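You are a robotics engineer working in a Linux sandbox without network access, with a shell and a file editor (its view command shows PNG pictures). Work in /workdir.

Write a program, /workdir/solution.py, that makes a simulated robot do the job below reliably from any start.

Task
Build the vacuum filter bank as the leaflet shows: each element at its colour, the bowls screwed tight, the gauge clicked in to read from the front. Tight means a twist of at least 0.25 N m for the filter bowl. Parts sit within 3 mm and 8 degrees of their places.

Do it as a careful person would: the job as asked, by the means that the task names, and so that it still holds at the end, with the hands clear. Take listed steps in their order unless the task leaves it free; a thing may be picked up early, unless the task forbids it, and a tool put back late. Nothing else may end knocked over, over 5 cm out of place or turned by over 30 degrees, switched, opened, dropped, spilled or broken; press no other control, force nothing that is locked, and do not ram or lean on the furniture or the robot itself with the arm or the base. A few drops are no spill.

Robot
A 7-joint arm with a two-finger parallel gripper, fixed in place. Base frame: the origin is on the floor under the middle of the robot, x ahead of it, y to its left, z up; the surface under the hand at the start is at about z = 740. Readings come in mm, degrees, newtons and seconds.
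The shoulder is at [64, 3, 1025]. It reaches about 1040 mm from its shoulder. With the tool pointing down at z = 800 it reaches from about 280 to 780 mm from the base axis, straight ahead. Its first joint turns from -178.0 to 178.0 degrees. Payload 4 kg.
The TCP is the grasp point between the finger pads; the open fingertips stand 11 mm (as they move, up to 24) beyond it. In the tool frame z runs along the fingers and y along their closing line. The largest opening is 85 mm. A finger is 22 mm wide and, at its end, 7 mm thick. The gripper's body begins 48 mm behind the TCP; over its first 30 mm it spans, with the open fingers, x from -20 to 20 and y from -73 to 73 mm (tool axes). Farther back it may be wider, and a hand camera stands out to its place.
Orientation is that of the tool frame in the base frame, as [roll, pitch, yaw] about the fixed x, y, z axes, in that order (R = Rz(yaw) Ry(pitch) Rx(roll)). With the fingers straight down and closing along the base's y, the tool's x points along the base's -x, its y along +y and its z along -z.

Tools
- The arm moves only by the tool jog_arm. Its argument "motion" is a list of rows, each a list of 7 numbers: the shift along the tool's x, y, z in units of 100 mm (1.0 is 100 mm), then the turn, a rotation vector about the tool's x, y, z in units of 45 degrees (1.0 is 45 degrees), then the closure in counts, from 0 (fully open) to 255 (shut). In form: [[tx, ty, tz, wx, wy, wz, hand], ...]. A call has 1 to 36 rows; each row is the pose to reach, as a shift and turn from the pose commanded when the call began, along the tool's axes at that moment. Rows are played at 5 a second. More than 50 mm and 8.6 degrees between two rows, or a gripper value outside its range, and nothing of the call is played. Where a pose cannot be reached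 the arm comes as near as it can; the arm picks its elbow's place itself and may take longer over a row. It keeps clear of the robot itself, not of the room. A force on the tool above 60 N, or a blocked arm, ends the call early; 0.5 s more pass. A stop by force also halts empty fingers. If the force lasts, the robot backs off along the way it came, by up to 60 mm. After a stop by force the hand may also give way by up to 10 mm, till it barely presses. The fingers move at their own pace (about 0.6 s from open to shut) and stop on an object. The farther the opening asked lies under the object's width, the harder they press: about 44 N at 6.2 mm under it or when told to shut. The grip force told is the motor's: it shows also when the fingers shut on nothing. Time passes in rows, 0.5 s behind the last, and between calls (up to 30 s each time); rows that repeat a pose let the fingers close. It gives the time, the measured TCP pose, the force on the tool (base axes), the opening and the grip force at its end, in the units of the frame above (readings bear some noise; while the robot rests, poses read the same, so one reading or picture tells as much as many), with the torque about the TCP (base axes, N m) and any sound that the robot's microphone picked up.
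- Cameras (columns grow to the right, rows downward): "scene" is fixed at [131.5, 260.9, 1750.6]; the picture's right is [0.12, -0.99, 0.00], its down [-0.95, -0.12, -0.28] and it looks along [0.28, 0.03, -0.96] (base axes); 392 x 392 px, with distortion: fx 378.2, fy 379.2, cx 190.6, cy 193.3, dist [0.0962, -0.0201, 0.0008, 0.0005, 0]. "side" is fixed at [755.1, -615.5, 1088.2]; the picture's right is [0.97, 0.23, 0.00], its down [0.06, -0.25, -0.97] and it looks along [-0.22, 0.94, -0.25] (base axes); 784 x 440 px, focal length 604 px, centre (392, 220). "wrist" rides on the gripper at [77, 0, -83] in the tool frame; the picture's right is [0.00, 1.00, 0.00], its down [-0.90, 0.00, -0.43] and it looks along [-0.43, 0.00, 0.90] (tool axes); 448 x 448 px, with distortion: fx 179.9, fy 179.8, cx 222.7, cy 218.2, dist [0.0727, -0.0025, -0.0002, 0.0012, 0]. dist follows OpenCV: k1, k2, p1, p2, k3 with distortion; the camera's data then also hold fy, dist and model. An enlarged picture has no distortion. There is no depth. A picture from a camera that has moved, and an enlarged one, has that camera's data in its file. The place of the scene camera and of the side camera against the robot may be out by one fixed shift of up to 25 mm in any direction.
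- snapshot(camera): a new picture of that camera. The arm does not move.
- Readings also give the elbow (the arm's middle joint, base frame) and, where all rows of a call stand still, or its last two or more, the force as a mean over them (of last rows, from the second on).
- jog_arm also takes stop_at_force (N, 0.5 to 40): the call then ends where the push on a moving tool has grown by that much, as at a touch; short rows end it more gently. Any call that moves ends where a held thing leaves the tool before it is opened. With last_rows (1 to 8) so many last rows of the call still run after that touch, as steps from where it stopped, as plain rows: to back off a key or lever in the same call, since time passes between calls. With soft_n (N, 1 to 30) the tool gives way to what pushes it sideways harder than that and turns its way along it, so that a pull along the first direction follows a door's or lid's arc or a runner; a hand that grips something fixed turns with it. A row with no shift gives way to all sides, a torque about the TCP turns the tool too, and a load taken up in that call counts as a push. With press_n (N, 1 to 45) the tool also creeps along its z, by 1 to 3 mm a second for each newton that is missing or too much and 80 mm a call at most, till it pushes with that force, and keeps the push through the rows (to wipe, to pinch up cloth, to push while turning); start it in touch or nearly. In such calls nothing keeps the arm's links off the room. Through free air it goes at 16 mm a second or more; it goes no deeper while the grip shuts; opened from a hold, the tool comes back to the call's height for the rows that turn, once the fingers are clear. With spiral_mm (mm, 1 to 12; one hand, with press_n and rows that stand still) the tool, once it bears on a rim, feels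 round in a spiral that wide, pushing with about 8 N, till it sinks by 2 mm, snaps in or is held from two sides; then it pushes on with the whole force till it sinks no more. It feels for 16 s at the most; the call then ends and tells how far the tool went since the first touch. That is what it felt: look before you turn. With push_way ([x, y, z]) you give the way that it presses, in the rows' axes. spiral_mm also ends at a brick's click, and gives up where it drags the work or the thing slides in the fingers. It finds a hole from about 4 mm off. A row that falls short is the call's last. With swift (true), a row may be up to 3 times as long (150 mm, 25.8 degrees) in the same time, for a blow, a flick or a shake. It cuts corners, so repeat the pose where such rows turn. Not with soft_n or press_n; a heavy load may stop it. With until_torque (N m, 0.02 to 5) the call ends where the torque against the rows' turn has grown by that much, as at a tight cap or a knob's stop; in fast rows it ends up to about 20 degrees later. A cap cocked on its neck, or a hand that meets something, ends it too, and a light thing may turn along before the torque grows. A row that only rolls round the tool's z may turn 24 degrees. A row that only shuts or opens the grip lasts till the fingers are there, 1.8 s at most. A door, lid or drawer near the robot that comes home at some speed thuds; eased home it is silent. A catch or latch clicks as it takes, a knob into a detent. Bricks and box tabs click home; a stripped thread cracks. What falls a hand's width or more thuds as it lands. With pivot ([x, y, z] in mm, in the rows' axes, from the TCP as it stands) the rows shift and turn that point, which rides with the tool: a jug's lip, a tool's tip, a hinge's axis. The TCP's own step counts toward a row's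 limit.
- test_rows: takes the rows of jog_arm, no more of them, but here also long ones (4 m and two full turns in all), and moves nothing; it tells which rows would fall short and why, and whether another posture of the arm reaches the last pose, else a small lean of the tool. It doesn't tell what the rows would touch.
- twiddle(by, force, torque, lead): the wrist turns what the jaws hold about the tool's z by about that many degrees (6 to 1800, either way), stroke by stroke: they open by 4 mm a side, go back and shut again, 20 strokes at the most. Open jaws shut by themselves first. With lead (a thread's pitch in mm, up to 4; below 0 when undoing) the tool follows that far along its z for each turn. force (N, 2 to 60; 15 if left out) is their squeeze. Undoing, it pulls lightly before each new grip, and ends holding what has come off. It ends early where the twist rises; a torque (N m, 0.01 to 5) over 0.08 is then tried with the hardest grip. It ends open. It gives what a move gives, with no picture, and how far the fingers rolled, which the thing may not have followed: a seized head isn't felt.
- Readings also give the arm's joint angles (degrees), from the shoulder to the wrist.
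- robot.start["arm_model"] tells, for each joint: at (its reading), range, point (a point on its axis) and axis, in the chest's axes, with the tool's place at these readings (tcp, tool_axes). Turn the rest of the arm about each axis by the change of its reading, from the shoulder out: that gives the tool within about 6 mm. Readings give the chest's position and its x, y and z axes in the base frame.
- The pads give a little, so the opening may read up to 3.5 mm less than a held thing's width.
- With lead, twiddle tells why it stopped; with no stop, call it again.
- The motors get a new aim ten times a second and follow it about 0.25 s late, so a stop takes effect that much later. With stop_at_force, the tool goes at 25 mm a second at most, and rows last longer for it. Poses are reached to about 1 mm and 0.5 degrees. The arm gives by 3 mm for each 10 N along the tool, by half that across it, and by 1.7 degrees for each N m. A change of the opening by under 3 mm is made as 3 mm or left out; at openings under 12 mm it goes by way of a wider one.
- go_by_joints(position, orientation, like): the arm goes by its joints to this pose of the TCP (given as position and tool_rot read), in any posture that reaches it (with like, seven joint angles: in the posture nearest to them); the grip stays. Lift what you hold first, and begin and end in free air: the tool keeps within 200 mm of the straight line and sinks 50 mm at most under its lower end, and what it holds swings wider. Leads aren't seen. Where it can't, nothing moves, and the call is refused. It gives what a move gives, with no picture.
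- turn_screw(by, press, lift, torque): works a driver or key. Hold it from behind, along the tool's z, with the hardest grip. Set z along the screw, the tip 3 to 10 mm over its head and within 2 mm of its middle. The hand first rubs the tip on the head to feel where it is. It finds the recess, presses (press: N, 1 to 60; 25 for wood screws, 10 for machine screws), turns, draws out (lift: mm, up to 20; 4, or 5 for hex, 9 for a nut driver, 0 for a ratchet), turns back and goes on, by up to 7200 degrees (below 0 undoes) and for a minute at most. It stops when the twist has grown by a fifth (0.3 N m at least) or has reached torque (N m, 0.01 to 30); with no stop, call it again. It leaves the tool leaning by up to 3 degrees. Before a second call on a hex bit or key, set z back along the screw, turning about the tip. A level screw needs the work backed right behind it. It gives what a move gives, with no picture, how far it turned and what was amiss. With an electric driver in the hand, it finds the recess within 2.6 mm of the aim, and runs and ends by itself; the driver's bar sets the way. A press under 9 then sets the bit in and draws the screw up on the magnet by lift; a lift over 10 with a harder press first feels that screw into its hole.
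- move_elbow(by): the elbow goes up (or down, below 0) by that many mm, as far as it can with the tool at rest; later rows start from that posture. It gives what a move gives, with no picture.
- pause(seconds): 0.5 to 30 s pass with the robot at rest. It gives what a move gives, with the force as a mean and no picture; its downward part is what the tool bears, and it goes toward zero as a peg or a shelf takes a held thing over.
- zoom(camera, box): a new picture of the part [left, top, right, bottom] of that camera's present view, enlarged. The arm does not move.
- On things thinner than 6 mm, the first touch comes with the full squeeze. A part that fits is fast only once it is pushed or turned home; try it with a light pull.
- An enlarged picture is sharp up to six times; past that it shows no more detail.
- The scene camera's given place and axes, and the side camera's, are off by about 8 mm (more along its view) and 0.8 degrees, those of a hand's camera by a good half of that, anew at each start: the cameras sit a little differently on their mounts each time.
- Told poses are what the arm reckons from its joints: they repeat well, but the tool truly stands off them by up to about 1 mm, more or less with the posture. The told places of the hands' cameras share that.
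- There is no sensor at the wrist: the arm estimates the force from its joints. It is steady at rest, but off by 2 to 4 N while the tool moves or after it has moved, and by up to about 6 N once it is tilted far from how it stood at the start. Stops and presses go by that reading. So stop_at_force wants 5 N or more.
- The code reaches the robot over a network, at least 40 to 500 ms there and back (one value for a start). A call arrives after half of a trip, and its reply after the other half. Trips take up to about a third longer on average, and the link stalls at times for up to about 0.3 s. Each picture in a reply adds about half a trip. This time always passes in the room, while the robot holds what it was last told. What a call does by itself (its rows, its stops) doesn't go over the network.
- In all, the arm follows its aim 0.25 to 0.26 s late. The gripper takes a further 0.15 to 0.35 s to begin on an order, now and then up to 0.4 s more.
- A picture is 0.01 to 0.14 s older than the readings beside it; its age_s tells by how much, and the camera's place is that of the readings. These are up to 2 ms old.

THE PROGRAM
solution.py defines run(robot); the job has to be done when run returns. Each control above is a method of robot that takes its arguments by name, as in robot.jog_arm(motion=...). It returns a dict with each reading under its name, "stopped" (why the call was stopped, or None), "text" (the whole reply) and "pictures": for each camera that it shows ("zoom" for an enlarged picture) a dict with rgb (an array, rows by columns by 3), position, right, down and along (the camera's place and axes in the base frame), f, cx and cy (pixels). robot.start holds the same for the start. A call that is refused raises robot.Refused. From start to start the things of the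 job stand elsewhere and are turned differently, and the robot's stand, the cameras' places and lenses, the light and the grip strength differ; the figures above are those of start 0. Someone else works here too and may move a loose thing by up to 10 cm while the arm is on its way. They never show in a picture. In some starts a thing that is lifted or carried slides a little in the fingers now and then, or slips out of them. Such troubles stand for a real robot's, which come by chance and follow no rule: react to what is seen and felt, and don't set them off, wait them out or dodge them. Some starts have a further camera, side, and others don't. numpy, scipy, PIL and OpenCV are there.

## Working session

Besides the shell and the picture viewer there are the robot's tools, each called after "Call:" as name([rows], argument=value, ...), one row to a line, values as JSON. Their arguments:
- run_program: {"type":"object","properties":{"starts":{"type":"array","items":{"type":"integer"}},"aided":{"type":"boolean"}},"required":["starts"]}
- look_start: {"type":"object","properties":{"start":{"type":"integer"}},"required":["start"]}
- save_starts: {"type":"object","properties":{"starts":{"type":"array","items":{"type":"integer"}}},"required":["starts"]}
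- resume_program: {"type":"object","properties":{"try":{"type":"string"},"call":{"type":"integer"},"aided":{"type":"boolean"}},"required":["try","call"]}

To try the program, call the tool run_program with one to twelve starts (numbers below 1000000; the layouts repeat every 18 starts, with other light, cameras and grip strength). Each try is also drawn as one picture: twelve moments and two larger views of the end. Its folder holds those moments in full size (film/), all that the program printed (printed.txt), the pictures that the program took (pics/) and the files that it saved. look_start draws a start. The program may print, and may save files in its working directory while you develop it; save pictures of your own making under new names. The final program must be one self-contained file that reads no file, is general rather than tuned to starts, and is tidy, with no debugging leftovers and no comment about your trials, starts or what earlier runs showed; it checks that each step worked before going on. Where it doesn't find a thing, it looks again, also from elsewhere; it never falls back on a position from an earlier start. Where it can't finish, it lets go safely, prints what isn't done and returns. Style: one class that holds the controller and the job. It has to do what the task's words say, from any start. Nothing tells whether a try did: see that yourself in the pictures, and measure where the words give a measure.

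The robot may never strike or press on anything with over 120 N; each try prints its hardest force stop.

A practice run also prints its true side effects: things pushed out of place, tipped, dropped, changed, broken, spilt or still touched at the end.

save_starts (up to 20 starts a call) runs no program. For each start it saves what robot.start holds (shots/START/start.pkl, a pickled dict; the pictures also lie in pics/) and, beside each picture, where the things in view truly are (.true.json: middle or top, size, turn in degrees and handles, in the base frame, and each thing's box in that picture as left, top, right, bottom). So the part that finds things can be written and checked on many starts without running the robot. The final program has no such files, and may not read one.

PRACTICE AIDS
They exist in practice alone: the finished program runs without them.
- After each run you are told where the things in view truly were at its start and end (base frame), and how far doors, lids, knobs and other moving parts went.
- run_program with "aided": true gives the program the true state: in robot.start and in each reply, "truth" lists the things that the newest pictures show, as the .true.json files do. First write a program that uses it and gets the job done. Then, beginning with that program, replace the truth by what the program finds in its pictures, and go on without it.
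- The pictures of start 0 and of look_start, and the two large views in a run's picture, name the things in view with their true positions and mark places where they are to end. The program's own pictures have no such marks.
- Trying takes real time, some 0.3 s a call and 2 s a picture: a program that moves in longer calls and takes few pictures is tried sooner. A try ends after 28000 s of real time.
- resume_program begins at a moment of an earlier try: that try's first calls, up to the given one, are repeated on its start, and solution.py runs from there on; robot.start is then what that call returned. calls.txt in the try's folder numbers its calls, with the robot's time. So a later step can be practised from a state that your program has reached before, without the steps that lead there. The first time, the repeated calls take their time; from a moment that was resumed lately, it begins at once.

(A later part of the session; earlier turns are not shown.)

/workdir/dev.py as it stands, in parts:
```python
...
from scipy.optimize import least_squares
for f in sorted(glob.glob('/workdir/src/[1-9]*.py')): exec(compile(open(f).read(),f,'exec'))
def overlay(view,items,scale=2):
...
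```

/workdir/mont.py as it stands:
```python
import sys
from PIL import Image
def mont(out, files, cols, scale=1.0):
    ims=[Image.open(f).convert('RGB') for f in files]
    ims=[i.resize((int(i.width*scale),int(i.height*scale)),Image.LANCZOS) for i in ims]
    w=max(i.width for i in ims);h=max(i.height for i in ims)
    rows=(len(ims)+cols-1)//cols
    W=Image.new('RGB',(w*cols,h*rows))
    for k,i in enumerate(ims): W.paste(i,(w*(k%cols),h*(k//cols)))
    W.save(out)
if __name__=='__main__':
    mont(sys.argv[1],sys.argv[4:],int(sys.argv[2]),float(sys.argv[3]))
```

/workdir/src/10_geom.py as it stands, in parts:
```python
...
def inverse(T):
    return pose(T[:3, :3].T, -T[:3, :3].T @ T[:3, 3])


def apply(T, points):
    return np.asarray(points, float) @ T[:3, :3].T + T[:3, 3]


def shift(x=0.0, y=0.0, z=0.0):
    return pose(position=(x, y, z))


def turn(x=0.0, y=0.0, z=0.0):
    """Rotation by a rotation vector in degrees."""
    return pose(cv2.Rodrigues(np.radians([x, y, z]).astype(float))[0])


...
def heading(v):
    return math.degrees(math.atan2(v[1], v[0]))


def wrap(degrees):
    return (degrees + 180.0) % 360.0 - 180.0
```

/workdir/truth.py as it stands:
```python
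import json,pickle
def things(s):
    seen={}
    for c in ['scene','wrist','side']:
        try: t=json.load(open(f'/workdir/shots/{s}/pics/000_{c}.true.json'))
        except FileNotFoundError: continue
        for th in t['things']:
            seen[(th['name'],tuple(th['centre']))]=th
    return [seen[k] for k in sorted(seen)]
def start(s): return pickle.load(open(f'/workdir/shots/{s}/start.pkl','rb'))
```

View /workdir/v/scenes.png

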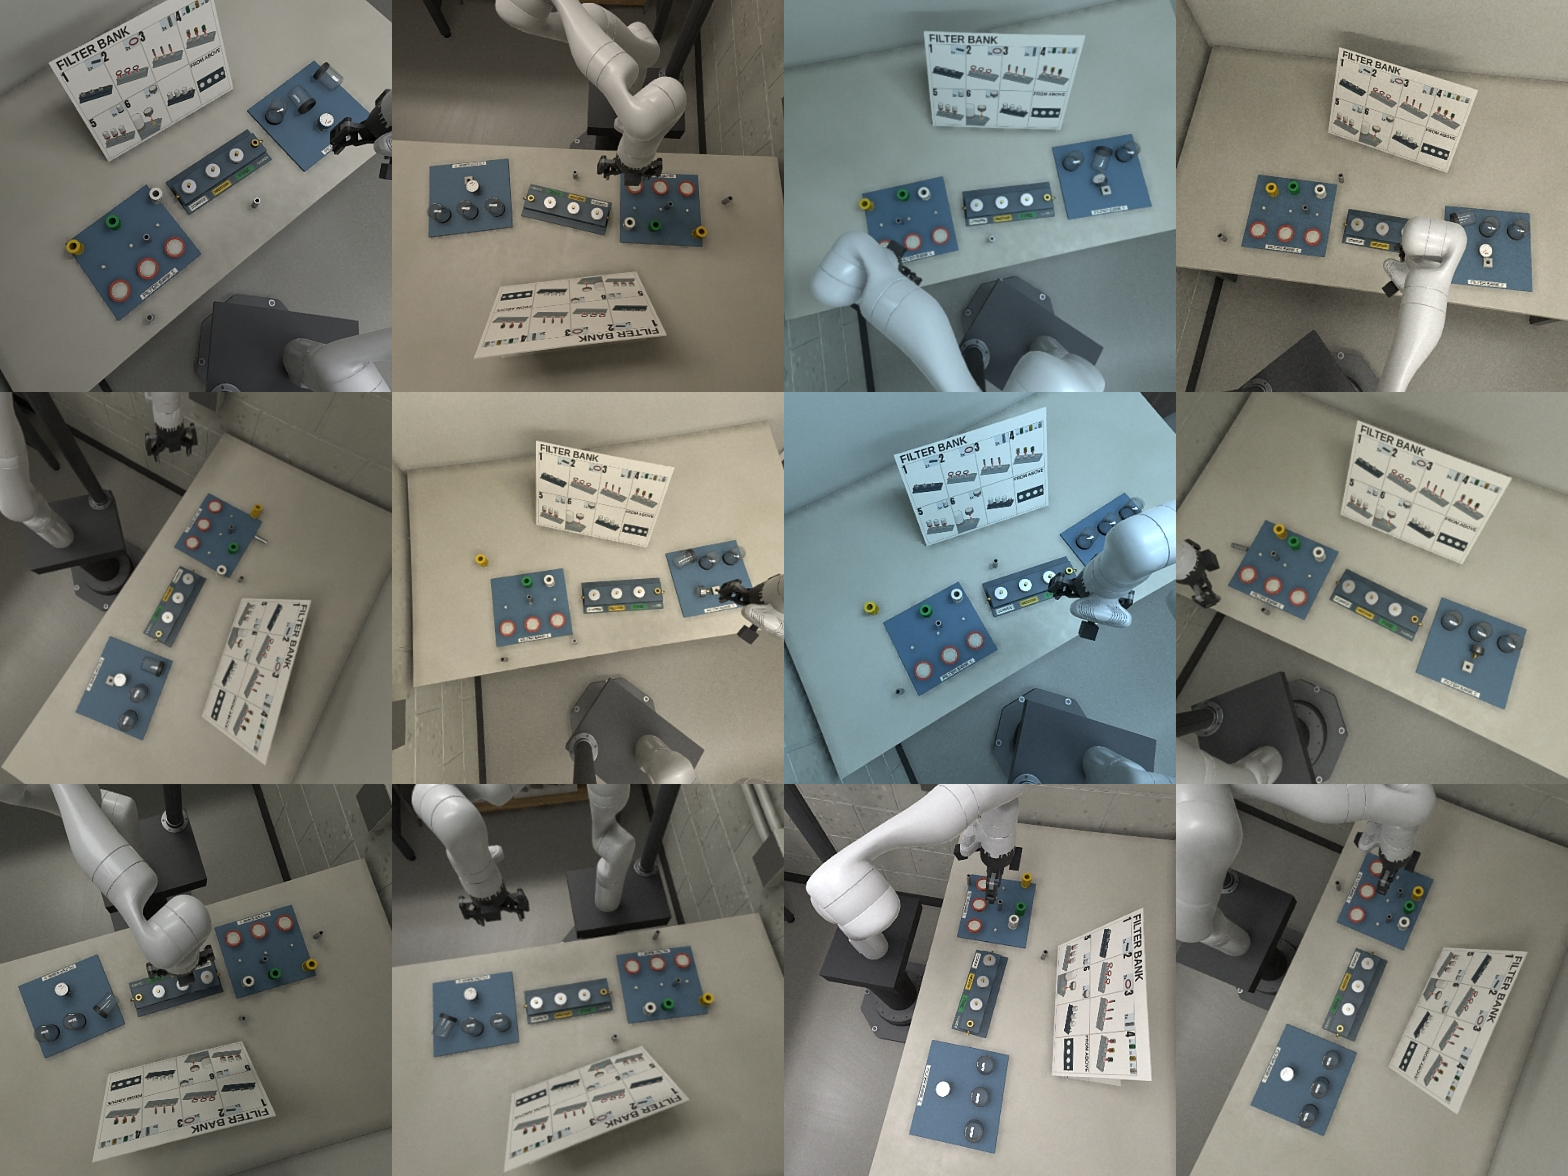

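View /workdir/start0/pics/000_side.png

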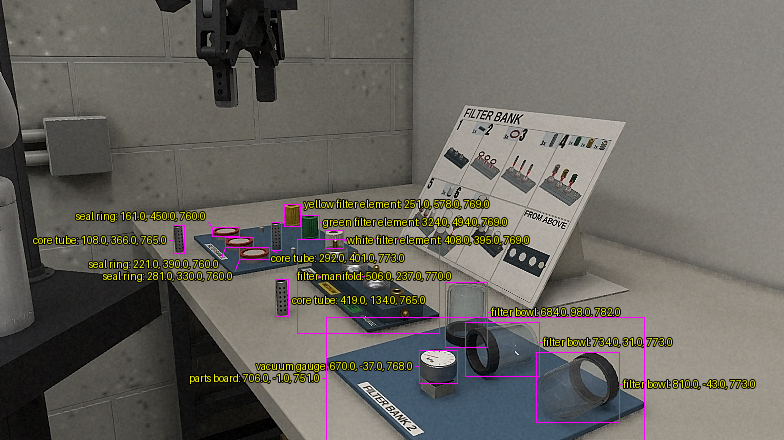

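```bash
cd /workdir; python3 -c "
from truth import *
for s in (0,2,5,4):
    print(s)
    for t in things(s): print('  ',{k:v for k,v in t.items() if k!='box'})
"; cat t1.py; ls runs/*/ | head -60
```

```text
0
   {'name': 'core tube', 'centre': [108.0, 366.0, 765.0], 'size': [16.0, 16.0, 50.0], 'yaw': -77.0, 'tilt': 0, 'foot_top_z': [740.0, 790.0]}
   {'name': 'core tube', 'centre': [292.0, 401.0, 773.0], 'size': [16.0, 16.0, 50.0], 'yaw': -47.0, 'tilt': 0, 'foot_top_z': [748.0, 798.0]}
   {'name': 'core tube', 'centre': [419.0, 134.0, 765.0], 'size': [16.0, 16.0, 50.0], 'yaw': -105.0, 'tilt': 0, 'foot_top_z': [740.0, 790.0]}
   {'name': 'filter bowl', 'centre': [684.0, 98.0, 782.0], 'size': [52.0, 52.0, 69.0], 'yaw': 135.0, 'tilt': 0, 'foot_top_z': [748.0, 817.0]}
   {'name': 'filter bowl', 'centre': [734.0, 31.0, 773.0], 'size': [52.0, 52.0, 69.0], 'yaw': 38.0, 'tilt': 91, 'foot_top_z': [747.0, 800.0]}
   {'name': 'filter bowl', 'centre': [810.0, -43.0, 773.0], 'size': [52.0, 52.0, 69.0], 'yaw': -131.0, 'tilt': 91, 'foot_top_z': [747.0, 800.0]}
   {'name': 'filter manifold', 'centre': [506.0, 237.0, 770.0], 'size': [292.0, 112.0, 61.0], 'yaw': -49.0, 'tilt': 0, 'foot_top_z': [740.0, 801.0]}
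   {'name': 'green filter element', 'centre': [324.0, 494.0, 769.0], 'size': [33.0, 33.0, 42.0], 'yaw': 135.0, 'tilt': 0, 'foot_top_z': [748.0, 790.0]}
   {'name': 'parts board', 'centre': [706.0, -1.0, 751.0], 'size': [260.0, 240.0, 22.0], 'yaw': -45.0, 'tilt': 0, 'foot_top_z': [740.0, 762.0]}
   {'name': 'seal ring', 'centre': [161.0, 450.0, 760.0], 'size': [52.0, 52.0, 5.0], 'yaw': 135.0, 'tilt': 0, 'foot_top_z': [758.0, 763.0]}
   {'name': 'seal ring', 'centre': [221.0, 390.0, 760.0], 'size': [52.0, 52.0, 5.0], 'yaw': 135.0, 'tilt': 0, 'foot_top_z': [758.0, 763.0]}
   {'name': 'seal ring', 'centre': [281.0, 330.0, 760.0], 'size': [52.0, 52.0, 5.0], 'yaw': 135.0, 'tilt': 0, 'foot_top_z': [758.0, 763.0]}
   {'name': 'vacuum gauge', 'centre': [670.0, -37.0, 768.0], 'size': [40.0, 40.0, 35.0], 'yaw': -45.0, 'tilt': 0, 'foot_top_z': [751.0, 786.0]}
   {'name': 'white filter element', 'centre': [408.0, 395.0, 769.0], 'size': [33.0, 33.0, 42.0], 'yaw': -43.0, 'tilt': 0, 'foot_top_z': [748.0, 790.0]}
   {'name': 'yellow filter element', 'centre': [251.0, 578.0, 769.0], 'size': [33.0, 33.0, 42.0], 'yaw': 135.0, 'tilt': 0, 'foot_top_z': [748.0, 790.0]}
2
   {'name': 'core tube', 'centre': [37.0, 503.0, 773.0], 'size': [16.0, 16.0, 50.0], 'yaw': 36.0, 'tilt': 0, 'foot_top_z': [748.0, 798.0]}
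   {'name': 'core tube', 'centre': [146.0, 561.0, 773.0], 'size': [16.0, 16.0, 50.0], 'yaw': -121.0, 'tilt': 0, 'foot_top_z': [748.0, 798.0]}
   {'name': 'core tube', 'centre': [248.0, 298.0, 765.0], 'size': [16.0, 16.0, 50.0], 'yaw': 51.0, 'tilt': 0, 'foot_top_z': [740.0, 790.0]}
   {'name': 'filter bowl', 'centre': [590.0, 211.0, 782.0], 'size': [52.0, 52.0, 69.0], 'yaw': 132.0, 'tilt': 0, 'foot_top_z': [748.0, 817.0]}
   {'name': 'filter bowl', 'centre': [641.0, 140.0, 773.0], 'size': [52.0, 52.0, 69.0], 'yaw': -85.0, 'tilt': 91, 'foot_top_z': [742.0, 805.0]}
   {'name': 'filter bowl', 'centre': [703.0, 84.0, 782.0], 'size': [52.0, 52.0, 69.0], 'yaw': 132.0, 'tilt': 0, 'foot_top_z': [748.0, 817.0]}
   {'name': 'filter manifold', 'centre': [373.0, 312.0, 770.0], 'size': [292.0, 112.0, 61.0], 'yaw': -51.0, 'tilt': 0, 'foot_top_z': [740.0, 801.0]}
   {'name': 'green filter element', 'centre': [218.0, 600.0, 769.0], 'size': [33.0, 33.0, 42.0], 'yaw': 135.0, 'tilt': 0, 'foot_top_z': [748.0, 790.0]}
   {'name': 'parts board', 'centre': [161.0, 543.0, 750.0], 'size': [260.0, 240.0, 21.0], 'yaw': -45.0, 'tilt': 0, 'foot_top_z': [740.0, 761.0]}
   {'name': 'seal ring', 'centre': [54.0, 556.0, 760.0], 'size': [52.0, 52.0, 5.0], 'yaw': 135.0, 'tilt': 0, 'foot_top_z': [758.0, 763.0]}
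   {'name': 'seal ring', 'centre': [115.0, 496.0, 760.0], 'size': [52.0, 52.0, 5.0], 'yaw': 135.0, 'tilt': 0, 'foot_top_z': [758.0, 763.0]}
   {'name': 'seal ring', 'centre': [175.0, 436.0, 760.0], 'size': [52.0, 52.0, 5.0], 'yaw': 135.0, 'tilt': 0, 'foot_top_z': [758.0, 763.0]}
   {'name': 'vacuum gauge', 'centre': [582.0, 103.0, 762.0], 'size': [40.0, 40.0, 35.0], 'yaw': -4.0, 'tilt': 50, 'foot_top_z': [733.0, 791.0]}
   {'name': 'white filter element', 'centre': [257.0, 548.0, 769.0], 'size': [33.0, 33.0, 42.0], 'yaw': 78.0, 'tilt': 0, 'foot_top_z': [748.0, 790.0]}
   {'name': 'yellow filter element', 'centre': [134.0, 678.0, 769.0], 'size': [33.0, 33.0, 42.0], 'yaw': 144.0, 'tilt': 0, 'foot_top_z': [748.0, 790.0]}
5
   {'name': 'core tube', 'centre': [6.0, 534.0, 765.0], 'size': [16.0, 16.0, 50.0], 'yaw': -105.0, 'tilt': 0, 'foot_top_z': [740.0, 790.0]}
   {'name': 'core tube', 'centre': [187.0, 381.0, 765.0], 'size': [16.0, 16.0, 50.0], 'yaw': 45.0, 'tilt': 0, 'foot_top_z': [740.0, 790.0]}
   {'name': 'core tube', 'centre': [214.0, 590.0, 773.0], 'size': [16.0, 16.0, 50.0], 'yaw': 102.0, 'tilt': 0, 'foot_top_z': [748.0, 798.0]}
   {'name': 'filter bowl', 'centre': [643.0, 239.0, 773.0], 'size': [52.0, 52.0, 69.0], 'yaw': 154.0, 'tilt': 91, 'foot_top_z': [747.0, 800.0]}
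   {'name': 'filter bowl', 'centre': [689.0, 166.0, 782.0], 'size': [52.0, 52.0, 69.0], 'yaw': 137.0, 'tilt': 0, 'foot_top_z': [748.0, 817.0]}
   {'name': 'filter bowl', 'centre': [752.0, 109.0, 782.0], 'size': [52.0, 52.0, 69.0], 'yaw': 137.0, 'tilt': 0, 'foot_top_z': [748.0, 817.0]}
   {'name': 'filter manifold', 'centre': [415.0, 341.0, 770.0], 'size': [292.0, 112.0, 61.0], 'yaw': -50.0, 'tilt': 0, 'foot_top_z': [740.0, 801.0]}
   {'name': 'green filter element', 'centre': [253.0, 635.0, 769.0], 'size': [33.0, 33.0, 42.0], 'yaw': 135.0, 'tilt': 0, 'foot_top_z': [748.0, 790.0]}
   {'name': 'parts board', 'centre': [652.0, 126.0, 751.0], 'size': [260.0, 240.0, 22.0], 'yaw': -43.0, 'tilt': 0, 'foot_top_z': [740.0, 762.0]}
   {'name': 'seal ring', 'centre': [90.0, 592.0, 760.0], 'size': [52.0, 52.0, 5.0], 'yaw': 135.0, 'tilt': 0, 'foot_top_z': [758.0, 763.0]}
   {'name': 'seal ring', 'centre': [150.0, 532.0, 760.0], 'size': [52.0, 52.0, 5.0], 'yaw': 135.0, 'tilt': 0, 'foot_top_z': [758.0, 763.0]}
   {'name': 'seal ring', 'centre': [210.0, 472.0, 760.0], 'size': [52.0, 52.0, 5.0], 'yaw': 135.0, 'tilt': 0, 'foot_top_z': [758.0, 763.0]}
   {'name': 'vacuum gauge', 'centre': [587.0, 123.0, 768.0], 'size': [40.0, 40.0, 35.0], 'yaw': 50.0, 'tilt': 92, 'foot_top_z': [744.0, 791.0]}
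   {'name': 'white filter element', 'centre': [302.0, 576.0, 769.0], 'size': [33.0, 33.0, 42.0], 'yaw': 56.0, 'tilt': 0, 'foot_top_z': [748.0, 790.0]}
   {'name': 'yellow filter element', 'centre': [223.0, 816.0, 761.0], 'size': [33.0, 33.0, 42.0], 'yaw': -172.0, 'tilt': 0, 'foot_top_z': [740.0, 782.0]}
4
   {'name': 'core tube', 'centre': [201.0, 622.0, 773.0], 'size': [16.0, 16.0, 50.0], 'yaw': -126.0, 'tilt': 0, 'foot_top_z': [748.0, 798.0]}
   {'name': 'core tube', 'centre': [258.0, 727.0, 747.0], 'size': [16.0, 16.0, 50.0], 'yaw': 135.0, 'tilt': 90, 'foot_top_z': [737.0, 758.0]}
   {'name': 'core tube', 'centre': [391.0, 607.0, 765.0], 'size': [16.0, 16.0, 50.0], 'yaw': -41.0, 'tilt': 0, 'foot_top_z': [740.0, 790.0]}
   {'name': 'filter bowl', 'centre': [606.0, 234.0, 773.0], 'size': [52.0, 52.0, 69.0], 'yaw': -124.0, 'tilt': 91, 'foot_top_z': [747.0, 800.0]}
   {'name': 'filter bowl', 'centre': [678.0, 174.0, 782.0], 'size': [52.0, 52.0, 69.0], 'yaw': 145.0, 'tilt': 0, 'foot_top_z': [748.0, 817.0]}
   {'name': 'filter bowl', 'centre': [747.0, 125.0, 782.0], 'size': [52.0, 52.0, 69.0], 'yaw': 145.0, 'tilt': 0, 'foot_top_z': [748.0, 817.0]}
   {'name': 'filter manifold', 'centre': [423.0, 355.0, 770.0], 'size': [292.0, 112.0, 61.0], 'yaw': -41.0, 'tilt': 0, 'foot_top_z': [740.0, 801.0]}
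   {'name': 'green filter element', 'centre': [274.0, 610.0, 769.0], 'size': [33.0, 33.0, 42.0], 'yaw': -38.0, 'tilt': 0, 'foot_top_z': [748.0, 790.0]}
   {'name': 'parts board', 'centre': [197.0, 578.0, 750.0], 'size': [260.0, 240.0, 21.0], 'yaw': -45.0, 'tilt': 0, 'foot_top_z': [740.0, 761.0]}
   {'name': 'seal ring', 'centre': [90.0, 592.0, 760.0], 'size': [52.0, 52.0, 5.0], 'yaw': 135.0, 'tilt': 0, 'foot_top_z': [758.0, 763.0]}
   {'name': 'seal ring', 'centre': [150.0, 532.0, 760.0], 'size': [52.0, 52.0, 5.0], 'yaw': 135.0, 'tilt': 0, 'foot_top_z': [758.0, 763.0]}
   {'name': 'seal ring', 'centre': [210.0, 472.0, 760.0], 'size': [52.0, 52.0, 5.0], 'yaw': 135.0, 'tilt': 0, 'foot_top_z': [758.0, 763.0]}
   {'name': 'vacuum gauge', 'centre': [622.0, 123.0, 765.0], 'size': [40.0, 40.0, 35.0], 'yaw': -79.0, 'tilt': 0, 'foot_top_z': [748.0, 783.0]}
   {'name': 'white filter element', 'centre': [346.0, 546.0, 769.0], 'size': [33.0, 33.0, 42.0], 'yaw': -121.0, 'tilt': 0, 'foot_top_z': [748.0, 790.0]}
   {'name': 'yellow filter element', 'centre': [150.0, 737.0, 765.0], 'size': [33.0, 33.0, 42.0], 'yaw': 112.0, 'tilt': 18, 'foot_top_z': [738.0, 792.0]}
exec(open('dev.py').read())
import truth,time
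def truepose(t): return shift(t['centre'][0],t['centre'][1],740)@turn(z=t['yaw']+(180 if abs(wrap(t['yaw']+70))>90 else 0))
for s in range(36):
    d=truth.start(s); T=truth.things(s); M=truepose([t for t in T if t['name']=='filter manifold'][0]); out=[]
    for c in ('scene','wrist'):
        p=d['pictures'][c]; v=make_view(p,told_camera(p)); t=time.time()
        F=find_manifold(v,loose=20)
        out.append('%s none'%c if F is None else '%s %.2f %s %.0f %.1fs'%(c,edge_support(MANIFOLD,F,v,(),1.5)[0],np.round(F[:3,3]-M[:3,3]),twist_of(inverse(M)@F)[1][2],time.time()-t))
    print(s,*out)
arm=arm_measures(d); print(arm.shoulder,arm.upper,arm.fore,arm.hand)
print(postures(arm,[shift(450,0,950)@POINT_DOWN,shift(450,-90,900)@turn(z=-90)@POINT_DOWN,shift(780,0,800)@POINT_DOWN]), len(hand_balls(40)))
runs/002_start0/:
calls.txt
film
film.png
pics
printed.txt
solution.py

runs/004_start10/:
calls.txt
film
film.png
pics
printed.txt
shots.pkl
solution.py

runs/005_start2/:
calls.txt
film
film.png
pics
printed.txt
shots.pkl
solution.py

runs/005_start4/:
calls.txt
film
film.png
pics
printed.txt
shots.pkl
solution.py

runs/005_start5/:
calls.txt
film
film.png
pics
printed.txt
shots.pkl
solution.py

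runs/005_start7/:
calls.txt
film
film.png
pics
printed.txt
shots.pkl
solution.py

runs/006_start11/:
calls.txt
film
film.png
pics
printed.txt
shots.pkl
```

```bash
cd /workdir; for d in runs/004_start10 runs/005_start2 runs/005_start5 runs/006_start11 runs/007_start10; do echo $d; ls $d/pics/*.png | xargs -n1 basename | tr '\n' ' '; echo; done; python3 mont.py v/a.png 5 0.7 $(ls runs/006_start11/pics/*zoom*.png | head -20)
```

```text
runs/004_start10
000_scene.png 000_side.png 000_wrist.png 003_wrist.png 004_zoom.png 008_wrist.png 009_zoom.png 012_wrist.png 013_zoom.png 017_wrist.png 018_zoom.png 021_zoom.png 027_zoom.png 031_zoom.png 037_zoom.png 040_zoom.png 047_zoom.png 050_zoom.png 056_zoom.png 059_zoom.png 064_zoom.png 068_zoom.png 073_zoom.png 077_zoom.png 081_wrist.png 086_wrist.png 091_wrist.png 
runs/005_start2
000_scene.png 000_side.png 000_wrist.png 001_zoom.png 002_zoom.png 003_zoom.png 
runs/005_start5
000_scene.png 000_side.png 000_wrist.png 001_zoom.png 002_zoom.png 003_zoom.png 
runs/006_start11
000_scene.png 000_side.png 000_wrist.png 005_zoom.png 009_zoom.png 013_zoom.png 017_zoom.png 021_zoom.png 024_zoom.png 028_zoom.png 031_zoom.png 035_zoom.png 039_zoom.png 043_zoom.png 046_zoom.png 050_zoom.png 054_zoom.png 058_zoom.png 061_zoom.png 065_zoom.png 069_zoom.png 072_zoom.png 076_zoom.png 080_zoom.png 083_zoom.png 087_zoom.png 091_zoom.png 094_zoom.png 098_zoom.png 101_zoom.png 105_zoom.png 108_zoom.png 112_zoom.png 115_zoom.png 118_zoom.png 
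runs/007_start10
000_scene.png 000_side.png 000_wrist.png 044_zoom.png 048_zoom.png 051_zoom.png 055_zoom.png 060_zoom.png 065_zoom.png 
```

View /workdir/v/a.png

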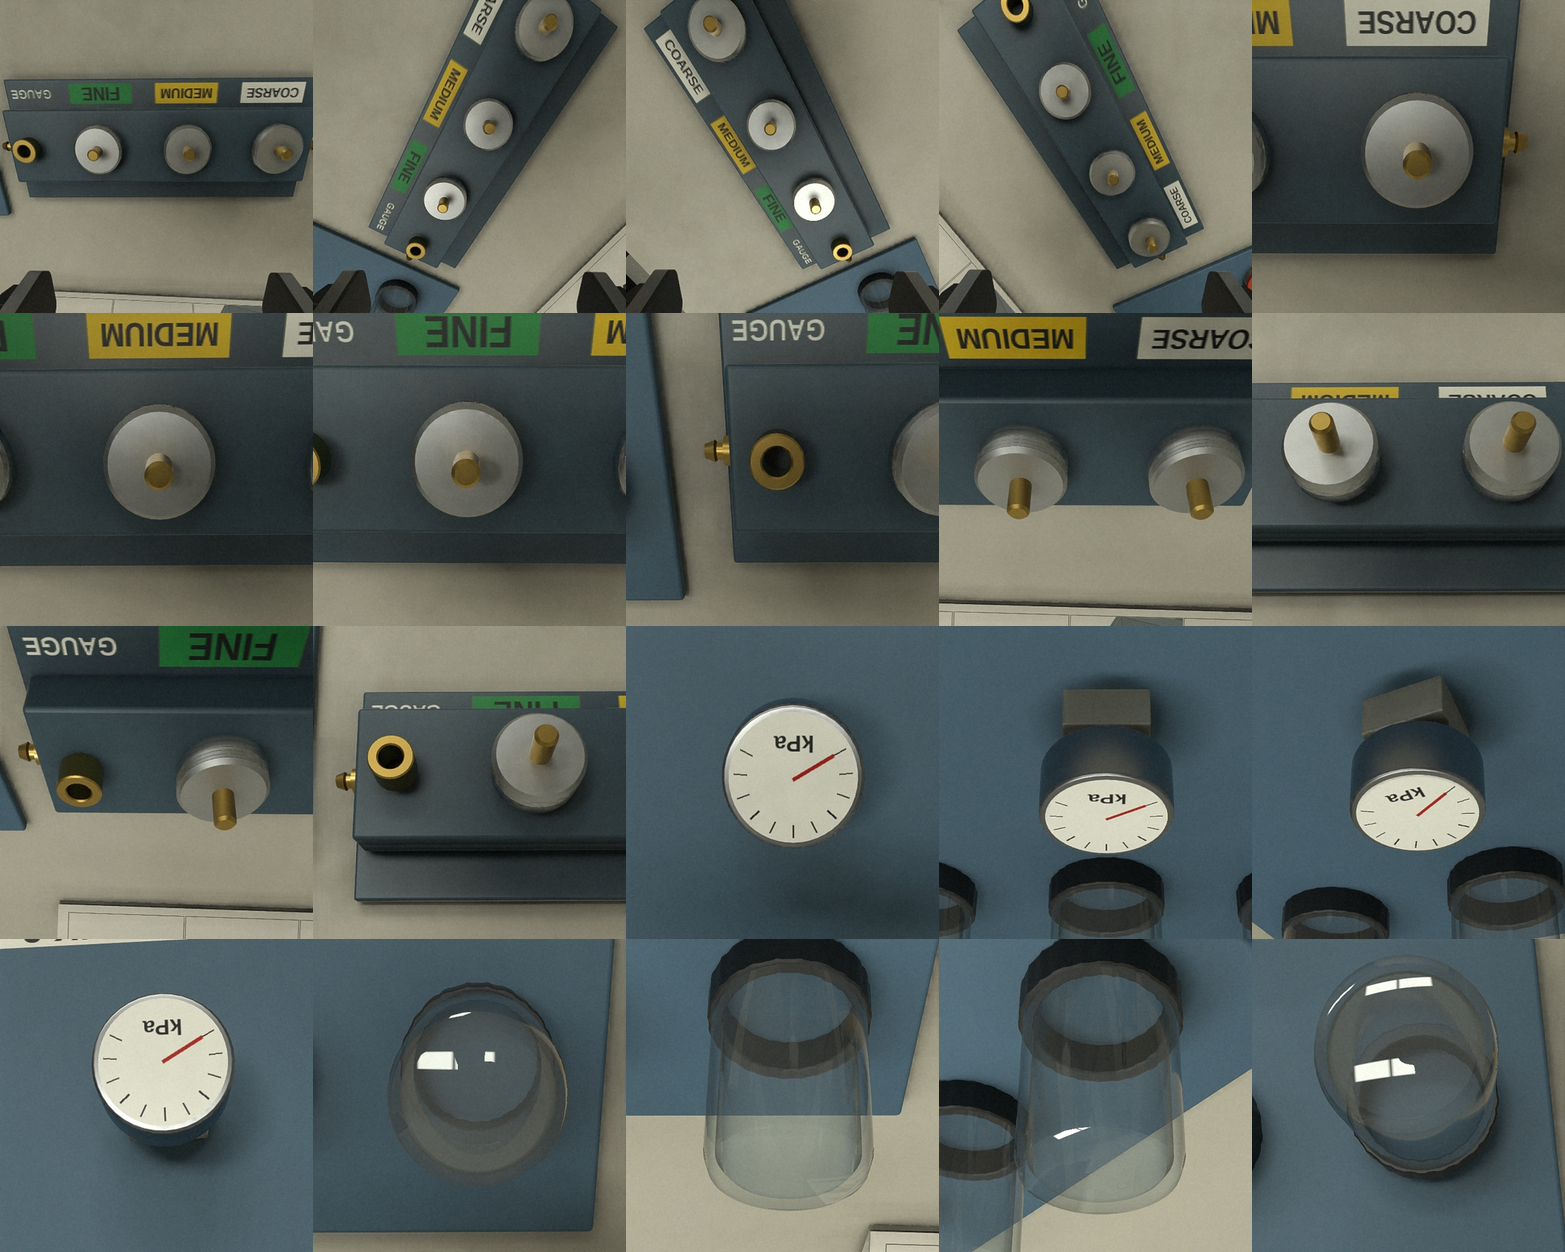

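```bash
cd /workdir; python3 mont.py v/a.png 5 0.7 $(ls runs/006_start11/pics/*zoom*.png | tail -13) runs/007_start10/pics/*zoom.png; python3 mont.py v/b.png 4 0.6 runs/005_start*/pics/*zoom.png; sed -n 1,60p runs/006_start11/solution.py | tail -5; sed -n 60,100p runs/006_start11/solution.py
```

```text
        return rep
    def save(s): pickle.dump(s.shots,open('shots.pkl','wb'))
def run(robot):
    a=Arm(robot)
    things=robot.start['truth']
    things=robot.start['truth']
    def find(n): return [np.array(t['centre']) for t in things if t['name']==n]
    M=find('filter manifold')[0]; my=[t['yaw'] for t in things if t['name']=='filter manifold'][0]
    ex=rotz(my)[:,0]
    a.note(robot.go_by_joints(position=[M[0],M[1],950],orientation=[180,0,180],like=[180,-20,0,100,0,80,90])); a.brief('j')
    def look(P,yaw,lean,dist,size,tag):
        R=down(yaw,lean); d=R@np.array([-0.2,0,0.98]); c=np.array(P)-d*dist
        a.move(c-R@np.array([77,0,-83.]),R); a.zoom_at(P,size,tag)
        if a.last['stopped'] or 'reach' in a.last['text']: a.brief(tag)
    Mc=np.array([M[0],M[1],770])
    for yaw in (180,120,60,240):
        look(Mc,yaw,0,260,300,'man')
    for k in (-100,-25,50,112):
        look(Mc+ex*k,180,0,180,130,'man')
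    for k in (-60,80):
        look(Mc+ex*k,180,-35,210,150,'man')
        look(Mc+ex*k,180,40,210,150,'man')
    for n in ('vacuum gauge','filter bowl','seal ring','core tube','green filter element'):
        P=min(find(n),key=lambda p:np.linalg.norm(p[:2]-[520,0]) if n!='core tube' else np.linalg.norm(p[:2]-[450,220]))
        for yaw,lean in ((180,0),(180,-40),(130,-40),(180,35)):
            look(P,yaw,lean,230,100,n)
    a.save()
```

View /workdir/v/a.png

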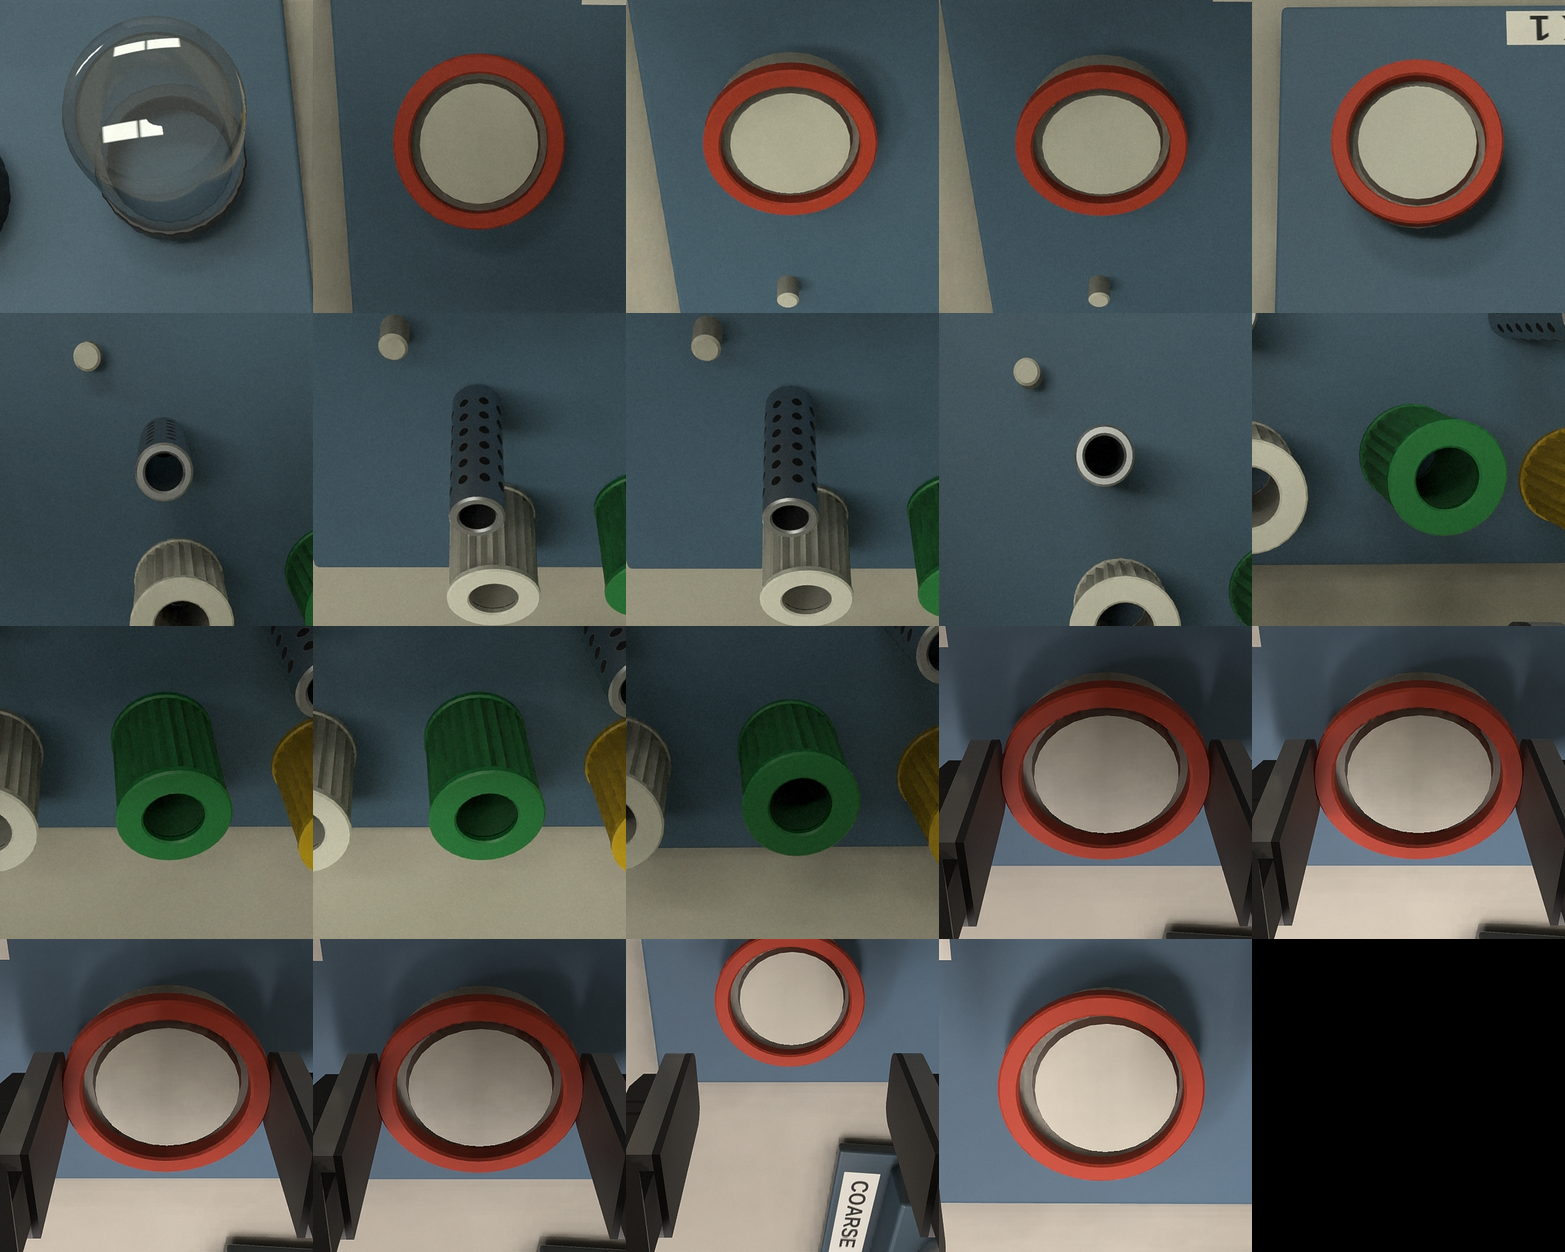

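```bash
cd /workdir; cat m3.py | head -50; python3 - <<'E'
exec(open('dev.py').read())
import truth
allp=[]
for s in range(18):
    T=truth.things(s); m=[t for t in T if t['name']=='filter manifold'][0]
    M=shift(m['centre'][0],m['centre'][1],740)@turn(z=m['yaw']+(180 if abs(wrap(m['yaw']+70))>90 else 0))
    B=inverse(M)
    P=np.array([apply(B,t['centre']) for t in T if t['name'] not in('filter manifold','parts board') and 'leaf' not in t['name']])
    bo=[(np.round(apply(B,t['centre'])[:2]).tolist(),round(wrap(t['yaw']-heading(M[:3,0])))) for t in T+truth.things(s+18) if t['name']=='parts board' or 'leaf' in t['name']]
    print(s,m['centre'][:2],round(heading(M[:3,0])),'bear',round(heading(M[:2,3]-(60,0))),len(P),P[:,:2].min(0).round(),P[:,:2].max(0).round(),list({str(b) for b in bo}))
E
```

```text
exec(open('dev.py').read())
R=sorted(glob.glob('runs/*'))[-1]
S=pickle.load(open(R+'/shots.pkl','rb')); ims=[]
for k,s in enumerate(S[::2]):
    v=make_view(s['pic'],told_camera(s['pic'])); T=pose(s['R'],s['p'])
    im=cv2.resize(np.clip(255*(v.rgb/200)**0.55,0,255).astype(np.uint8),None,fx=1.6,fy=1.6,interpolation=cv2.INTER_CUBIC)
    for a in range(-100,121,20):
        for z in range(-220,41,20):
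            p=[a,0,z] if k==0 else [0,a,z]
            u=project(v,apply(T,p))*1.6; cv2.circle(im,(int(u[0]),int(u[1])),2,(255,0,0) if a%100==0 and z%100==0 else (0,255,255),-1)
    c=int(project(v,T[:3,3])[0]*1.6); ims.append(im[:,max(0,c-(200 if k else 260)):c+(200 if k else 260)])
cv2.imwrite('v/a.png',np.hstack(ims)[...,::-1])
0 [506.0, 237.0] -49 bear 28 13 [-425. -216.] [411.  46.] ['([-308.0, -49.0], 4)', '([-25.0, 285.0], -1)', '([311.0, -5.0], 4)']
1 [467.0, -186.0] -101 bear -25 13 [-497. -158.] [379. 112.] ['([-297.0, -77.0], 11)', '([-93.0, 303.0], 20)']
2 [373.0, 312.0] -51 bear 45 13 [-435. -141.] [385. 113.] ['([302.0, 54.0], 3)', '([-313.0, -19.0], 6)']
3 [514.0, 305.0] -47 bear 34 13 [-500. -102.] [378. 148.] ['([298.0, 7.0], 4)', '([-318.0, 8.0], 2)']
4 [423.0, 355.0] -41 bear 44 13 [-457.  -51.] [395. 173.] ['([-317.0, 20.0], -4)']
5 [415.0, 341.0] -50 bear 44 13 [-487. -189.] [394. 158.] ['([317.0, 43.0], 7)', '([-322.0, -15.0], 5)']
6 [488.0, 280.0] -56 bear 33 13 [-479. -170.] [373. 125.] ['([304.0, 50.0], 15)']
7 [501.0, 298.0] -48 bear 34 13 [-471. -176.] [382.  65.] ['([-313.0, -33.0], 3)', '([-41.0, 317.0], 3)', '([302.0, 2.0], 6)']
8 [479.0, 17.0] -90 bear 2 13 [-472.  -97.] [404. 151.] ['([65.0, 301.0], -3)', '([-303.0, -31.0], 0)']
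9 [411.0, -196.0] -90 bear -29 13 [-435. -176.] [390. 144.] ['([304.0, -13.0], 0)', '([-312.0, -10.0], -2)']
10 [447.0, -92.0] -95 bear -13 13 [-438. -151.] [387. 169.] ['([-311.0, -26.0], 5)', '([-35.0, 334.0], 8)', '([307.0, 28.0], 5)']
11 [479.0, -3.0] -89 bear 0 13 [-410. -184.] [381.  64.] ['([-323.0, -25.0], -1)', '([-35.0, 292.0], -4)', '([296.0, -44.0], 0)']
12 [421.0, 290.0] -38 bear 39 13 [-423.  -92.] [396. 323.] ['([-311.0, 34.0], -7)']
13 [485.0, 427.0] -47 bear 45 13 [-426. -182.] [395.  28.] ['([-309.0, -57.0], 2)', '([313.0, -51.0], 4)']
14 [472.0, 267.0] -39 bear 33 13 [-407. -119.] [391. 168.] ['([-316.0, 8.0], -6)', '([301.0, -56.0], -6)']
15 [390.0, 341.0] -39 bear 46 13 [-482. -102.] [414. 128.] ['([-305.0, 13.0], -6)', '([81.0, 314.0], -3)']
16 [473.0, -126.0] -91 bear -17 13 [-453.  -98.] [406. 133.] ['([39.0, 312.0], -10)', '([321.0, -19.0], 0)']
17 [447.0, -50.0] -86 bear -7 13 [-498. -148.] [388. 112.] ['([-0.0, 311.0], -16)', '([299.0, -20.0], -4)']
```

```bash
cd /workdir; cat > build.py <<'E'
import glob,sys
body=''.join(open(f).read() for f in sorted(glob.glob('/workdir/src/[0-9]*.py')))
for extra in sys.argv[1:]: body+='\n\n'+open(extra).read()
open('/workdir/solution.py','w').write(body)
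compile(body,'solution.py','exec')
print(len(body.split('\n')),'lines')
E
python3 - <<'E'
s=open('/workdir/dev.py').read()
s=s.replace("for f in sorted(glob.glob('/workdir/src/[1-9]*.py')): exec(compile(open(f).read(),f,'exec'))","open('/tmp/all.py','w').write(''.join(open(f).read() for f in sorted(glob.glob('/workdir/src/[0-9]*.py'))))\nexec(compile(open('/tmp/all.py').read(),'/tmp/all.py','exec'))")
open('/workdir/dev.py','w').write(s)
E
cat m2.py; python3 - <<'E'
import truth
d=truth.start(0); print(d['text'][:1500]); print(d['arm_model']['range']); print(d.keys())
E
tail -12 runs/007_start10/calls.txt | cut -c1-250
```

```text
src=open('m1.py').read(); exec(src[:src.index('par=dict(x=479')])
par=pickle.load(open('par_man.pkl','rb'))
cs=[f'c{i}' for i in range(6)]
Tc=lambda p: shift(p['c0'],p['c1'],p['c2'])@turn(p['c3'],p['c4'],p['c5'])
C=Tc(par); base=[v.told.copy() for v in views]
for v in views: v.told=v.told@C
for c in cs: par[c]=0
for it in range(1):
    for i in range(12):
        p=dimfit(views,lambda q:[(build(q)[0][0],build(q)[0][1],[i])],dict(par),cs[:3] if it==0 else cs,[0.8,0.6],False)
        views[i].told=views[i].told@Tc(p)
        if it==2: print(i,np.round(views[i].told[:3,3]-(base[i]@C)[:3,3],2),np.round(twist_of(inverse(base[i]@C)@views[i].told)[1],2))
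    par=dimfit(views,build,par,[k for k in par if k not in ['x','y','yaw','z','sz']+cs],[0.6,0.5])
print({k:round(float(v),2) for k,v in par.items()})
def show(p): print({k:round(float(v),2) for k,v in p.items() if k not in cs})
Z={c:0 for c in cs}; ims=[]
def part(idx,p,mk,fixed,reaches=(3,2,1.5,1,0.7,0.5)):
    p=dict(p,**Z); b=lambda q:[(mk(q),shift(q['x'],q['y'],q['z']),idx)]
    p=dimfit(views,b,p,['x','y','z'],[3,2,1.5],False)
    for it in range(2):
      for i in idx:
        q=dimfit(views,lambda q:[(b(q)[0][0],b(q)[0][1],[i])],dict(p),cs[:2],[1,0.7],False); views[i].told=views[i].told@Tc(q)
      p=dimfit(views,b,p,[k for k in p if k not in cs+fixed],[1.5,1,0.7] if it==0 else [0.7,0.5],False)
    show(p); sh,T,_=b(p)[0]
    for i in idx[1:4:2]: ims.append(overlay(views[i],[(sh,T)],1))
part([12,13,14,15],dict(x=390,y=-301,z=751,r=20,rd=18,h=35,hb=17,ht=34),lambda p:make_shape([(0,0,p['r'],p['hb'],p['ht'])],[(0,0,p['rd'],p['h']),(0,0,p['r'],p['ht']),(0,0,p['r'],p['hb'])]),['h'])
part([16,17,18,19],dict(x=494,y=-214,z=748,r=26,ri=21,h=14,g=23.5,gt=62,hb=0),lambda p:make_shape([],[(0,0,p['r'],0),(0,0,p['r'],p['h']),(0,0,p['ri'],0),(0,0,p['ri'],p['h'])],glass=[(0,0,p['g'],p['h'],p['gt'])]),['hb','gt'])
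part([20,21,22,23],dict(x=382,y=235,z=758,r=26,ri=21,h=5,c=17.5,ch=3.5),lambda p:make_shape([(0,0,25.9,0,2)],[(0,0,p['r'],p['h']),(0,0,p['r'],0),(0,0,p['ri'],p['h']),(0,0,p['c'],p['ch'])]),[])
part([24,25,26,27],dict(x=483,y=259,z=748,r=8,ri=5.5,h=50),lambda p:make_shape([(0,0,p['r'],0,p['h'])],[(0,0,p['r'],p['h']),(0,0,p['r'],0),(0,0,p['ri'],p['h'])]),[])
part([28,29,30,31],dict(x=528,y=320,z=748,r=16.5,ri=9,h=42,rp=16),lambda p:make_shape([(0,0,p['rp'],0,p['h'])],[(0,0,p['r'],p['h']),(0,0,p['r'],0),(0,0,p['ri'],p['h'])]),[])
save('v/a.png',[cv2.resize(i[64:384,64:384],(320,320)) if k not in(2,3) else cv2.resize(i,(320,320),interpolation=cv2.INTER_AREA) for k,i in enumerate(ims)],5)
time: 0.0
position: [459.9, -17.1, 1054.6]
tool_rot: [-180.0, 0.1, 180.0]
force: [0.0, 0.0, 0.0]
ft_torque: [0.0, 0.0, 0.0]
gripper_width: 85.2
gripper_force: 0.0
joint angles: [124.4, -44.0, 80.8, 91.7, 43.5, 95.0, 137.8]
elbow: [231.0, -230.9, 1331.7]
chest position: [0.0, -0.1, 1024.8]
chest axes: [[1.0, 0.0, 0.0], [0.0, 1.0, 0.0], [0.0, 0.0, 1.0]]
[[-175.0, 175.0], [-126.0, 126.0], [-175.0, 175.0], [2.0, 145.0], [-175.0, 175.0], [-117.0, 117.0], [-175.0, 175.0]]
dict_keys(['stopped', 'text', 'time', 'position', 'tool_rot', 'force', 'ft_torque', 'gripper_width', 'gripper_force', 'joint angles', 'elbow', 'chest position', 'chest axes', 'pictures', 'arm_model'])
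40 73.8 s zoom
41 75.4 s jog_arm
42 77.1 s jog_arm
43 77.3 s zoom
44 78.9 s jog_arm
45 80.6 s jog_arm
46 81.6 s jog_arm
47 81.8 s zoom
48 83.9 s jog_arm
49 86.3 s jog_arm
50 87.8 s jog_arm
51 88.0 s zoom
```

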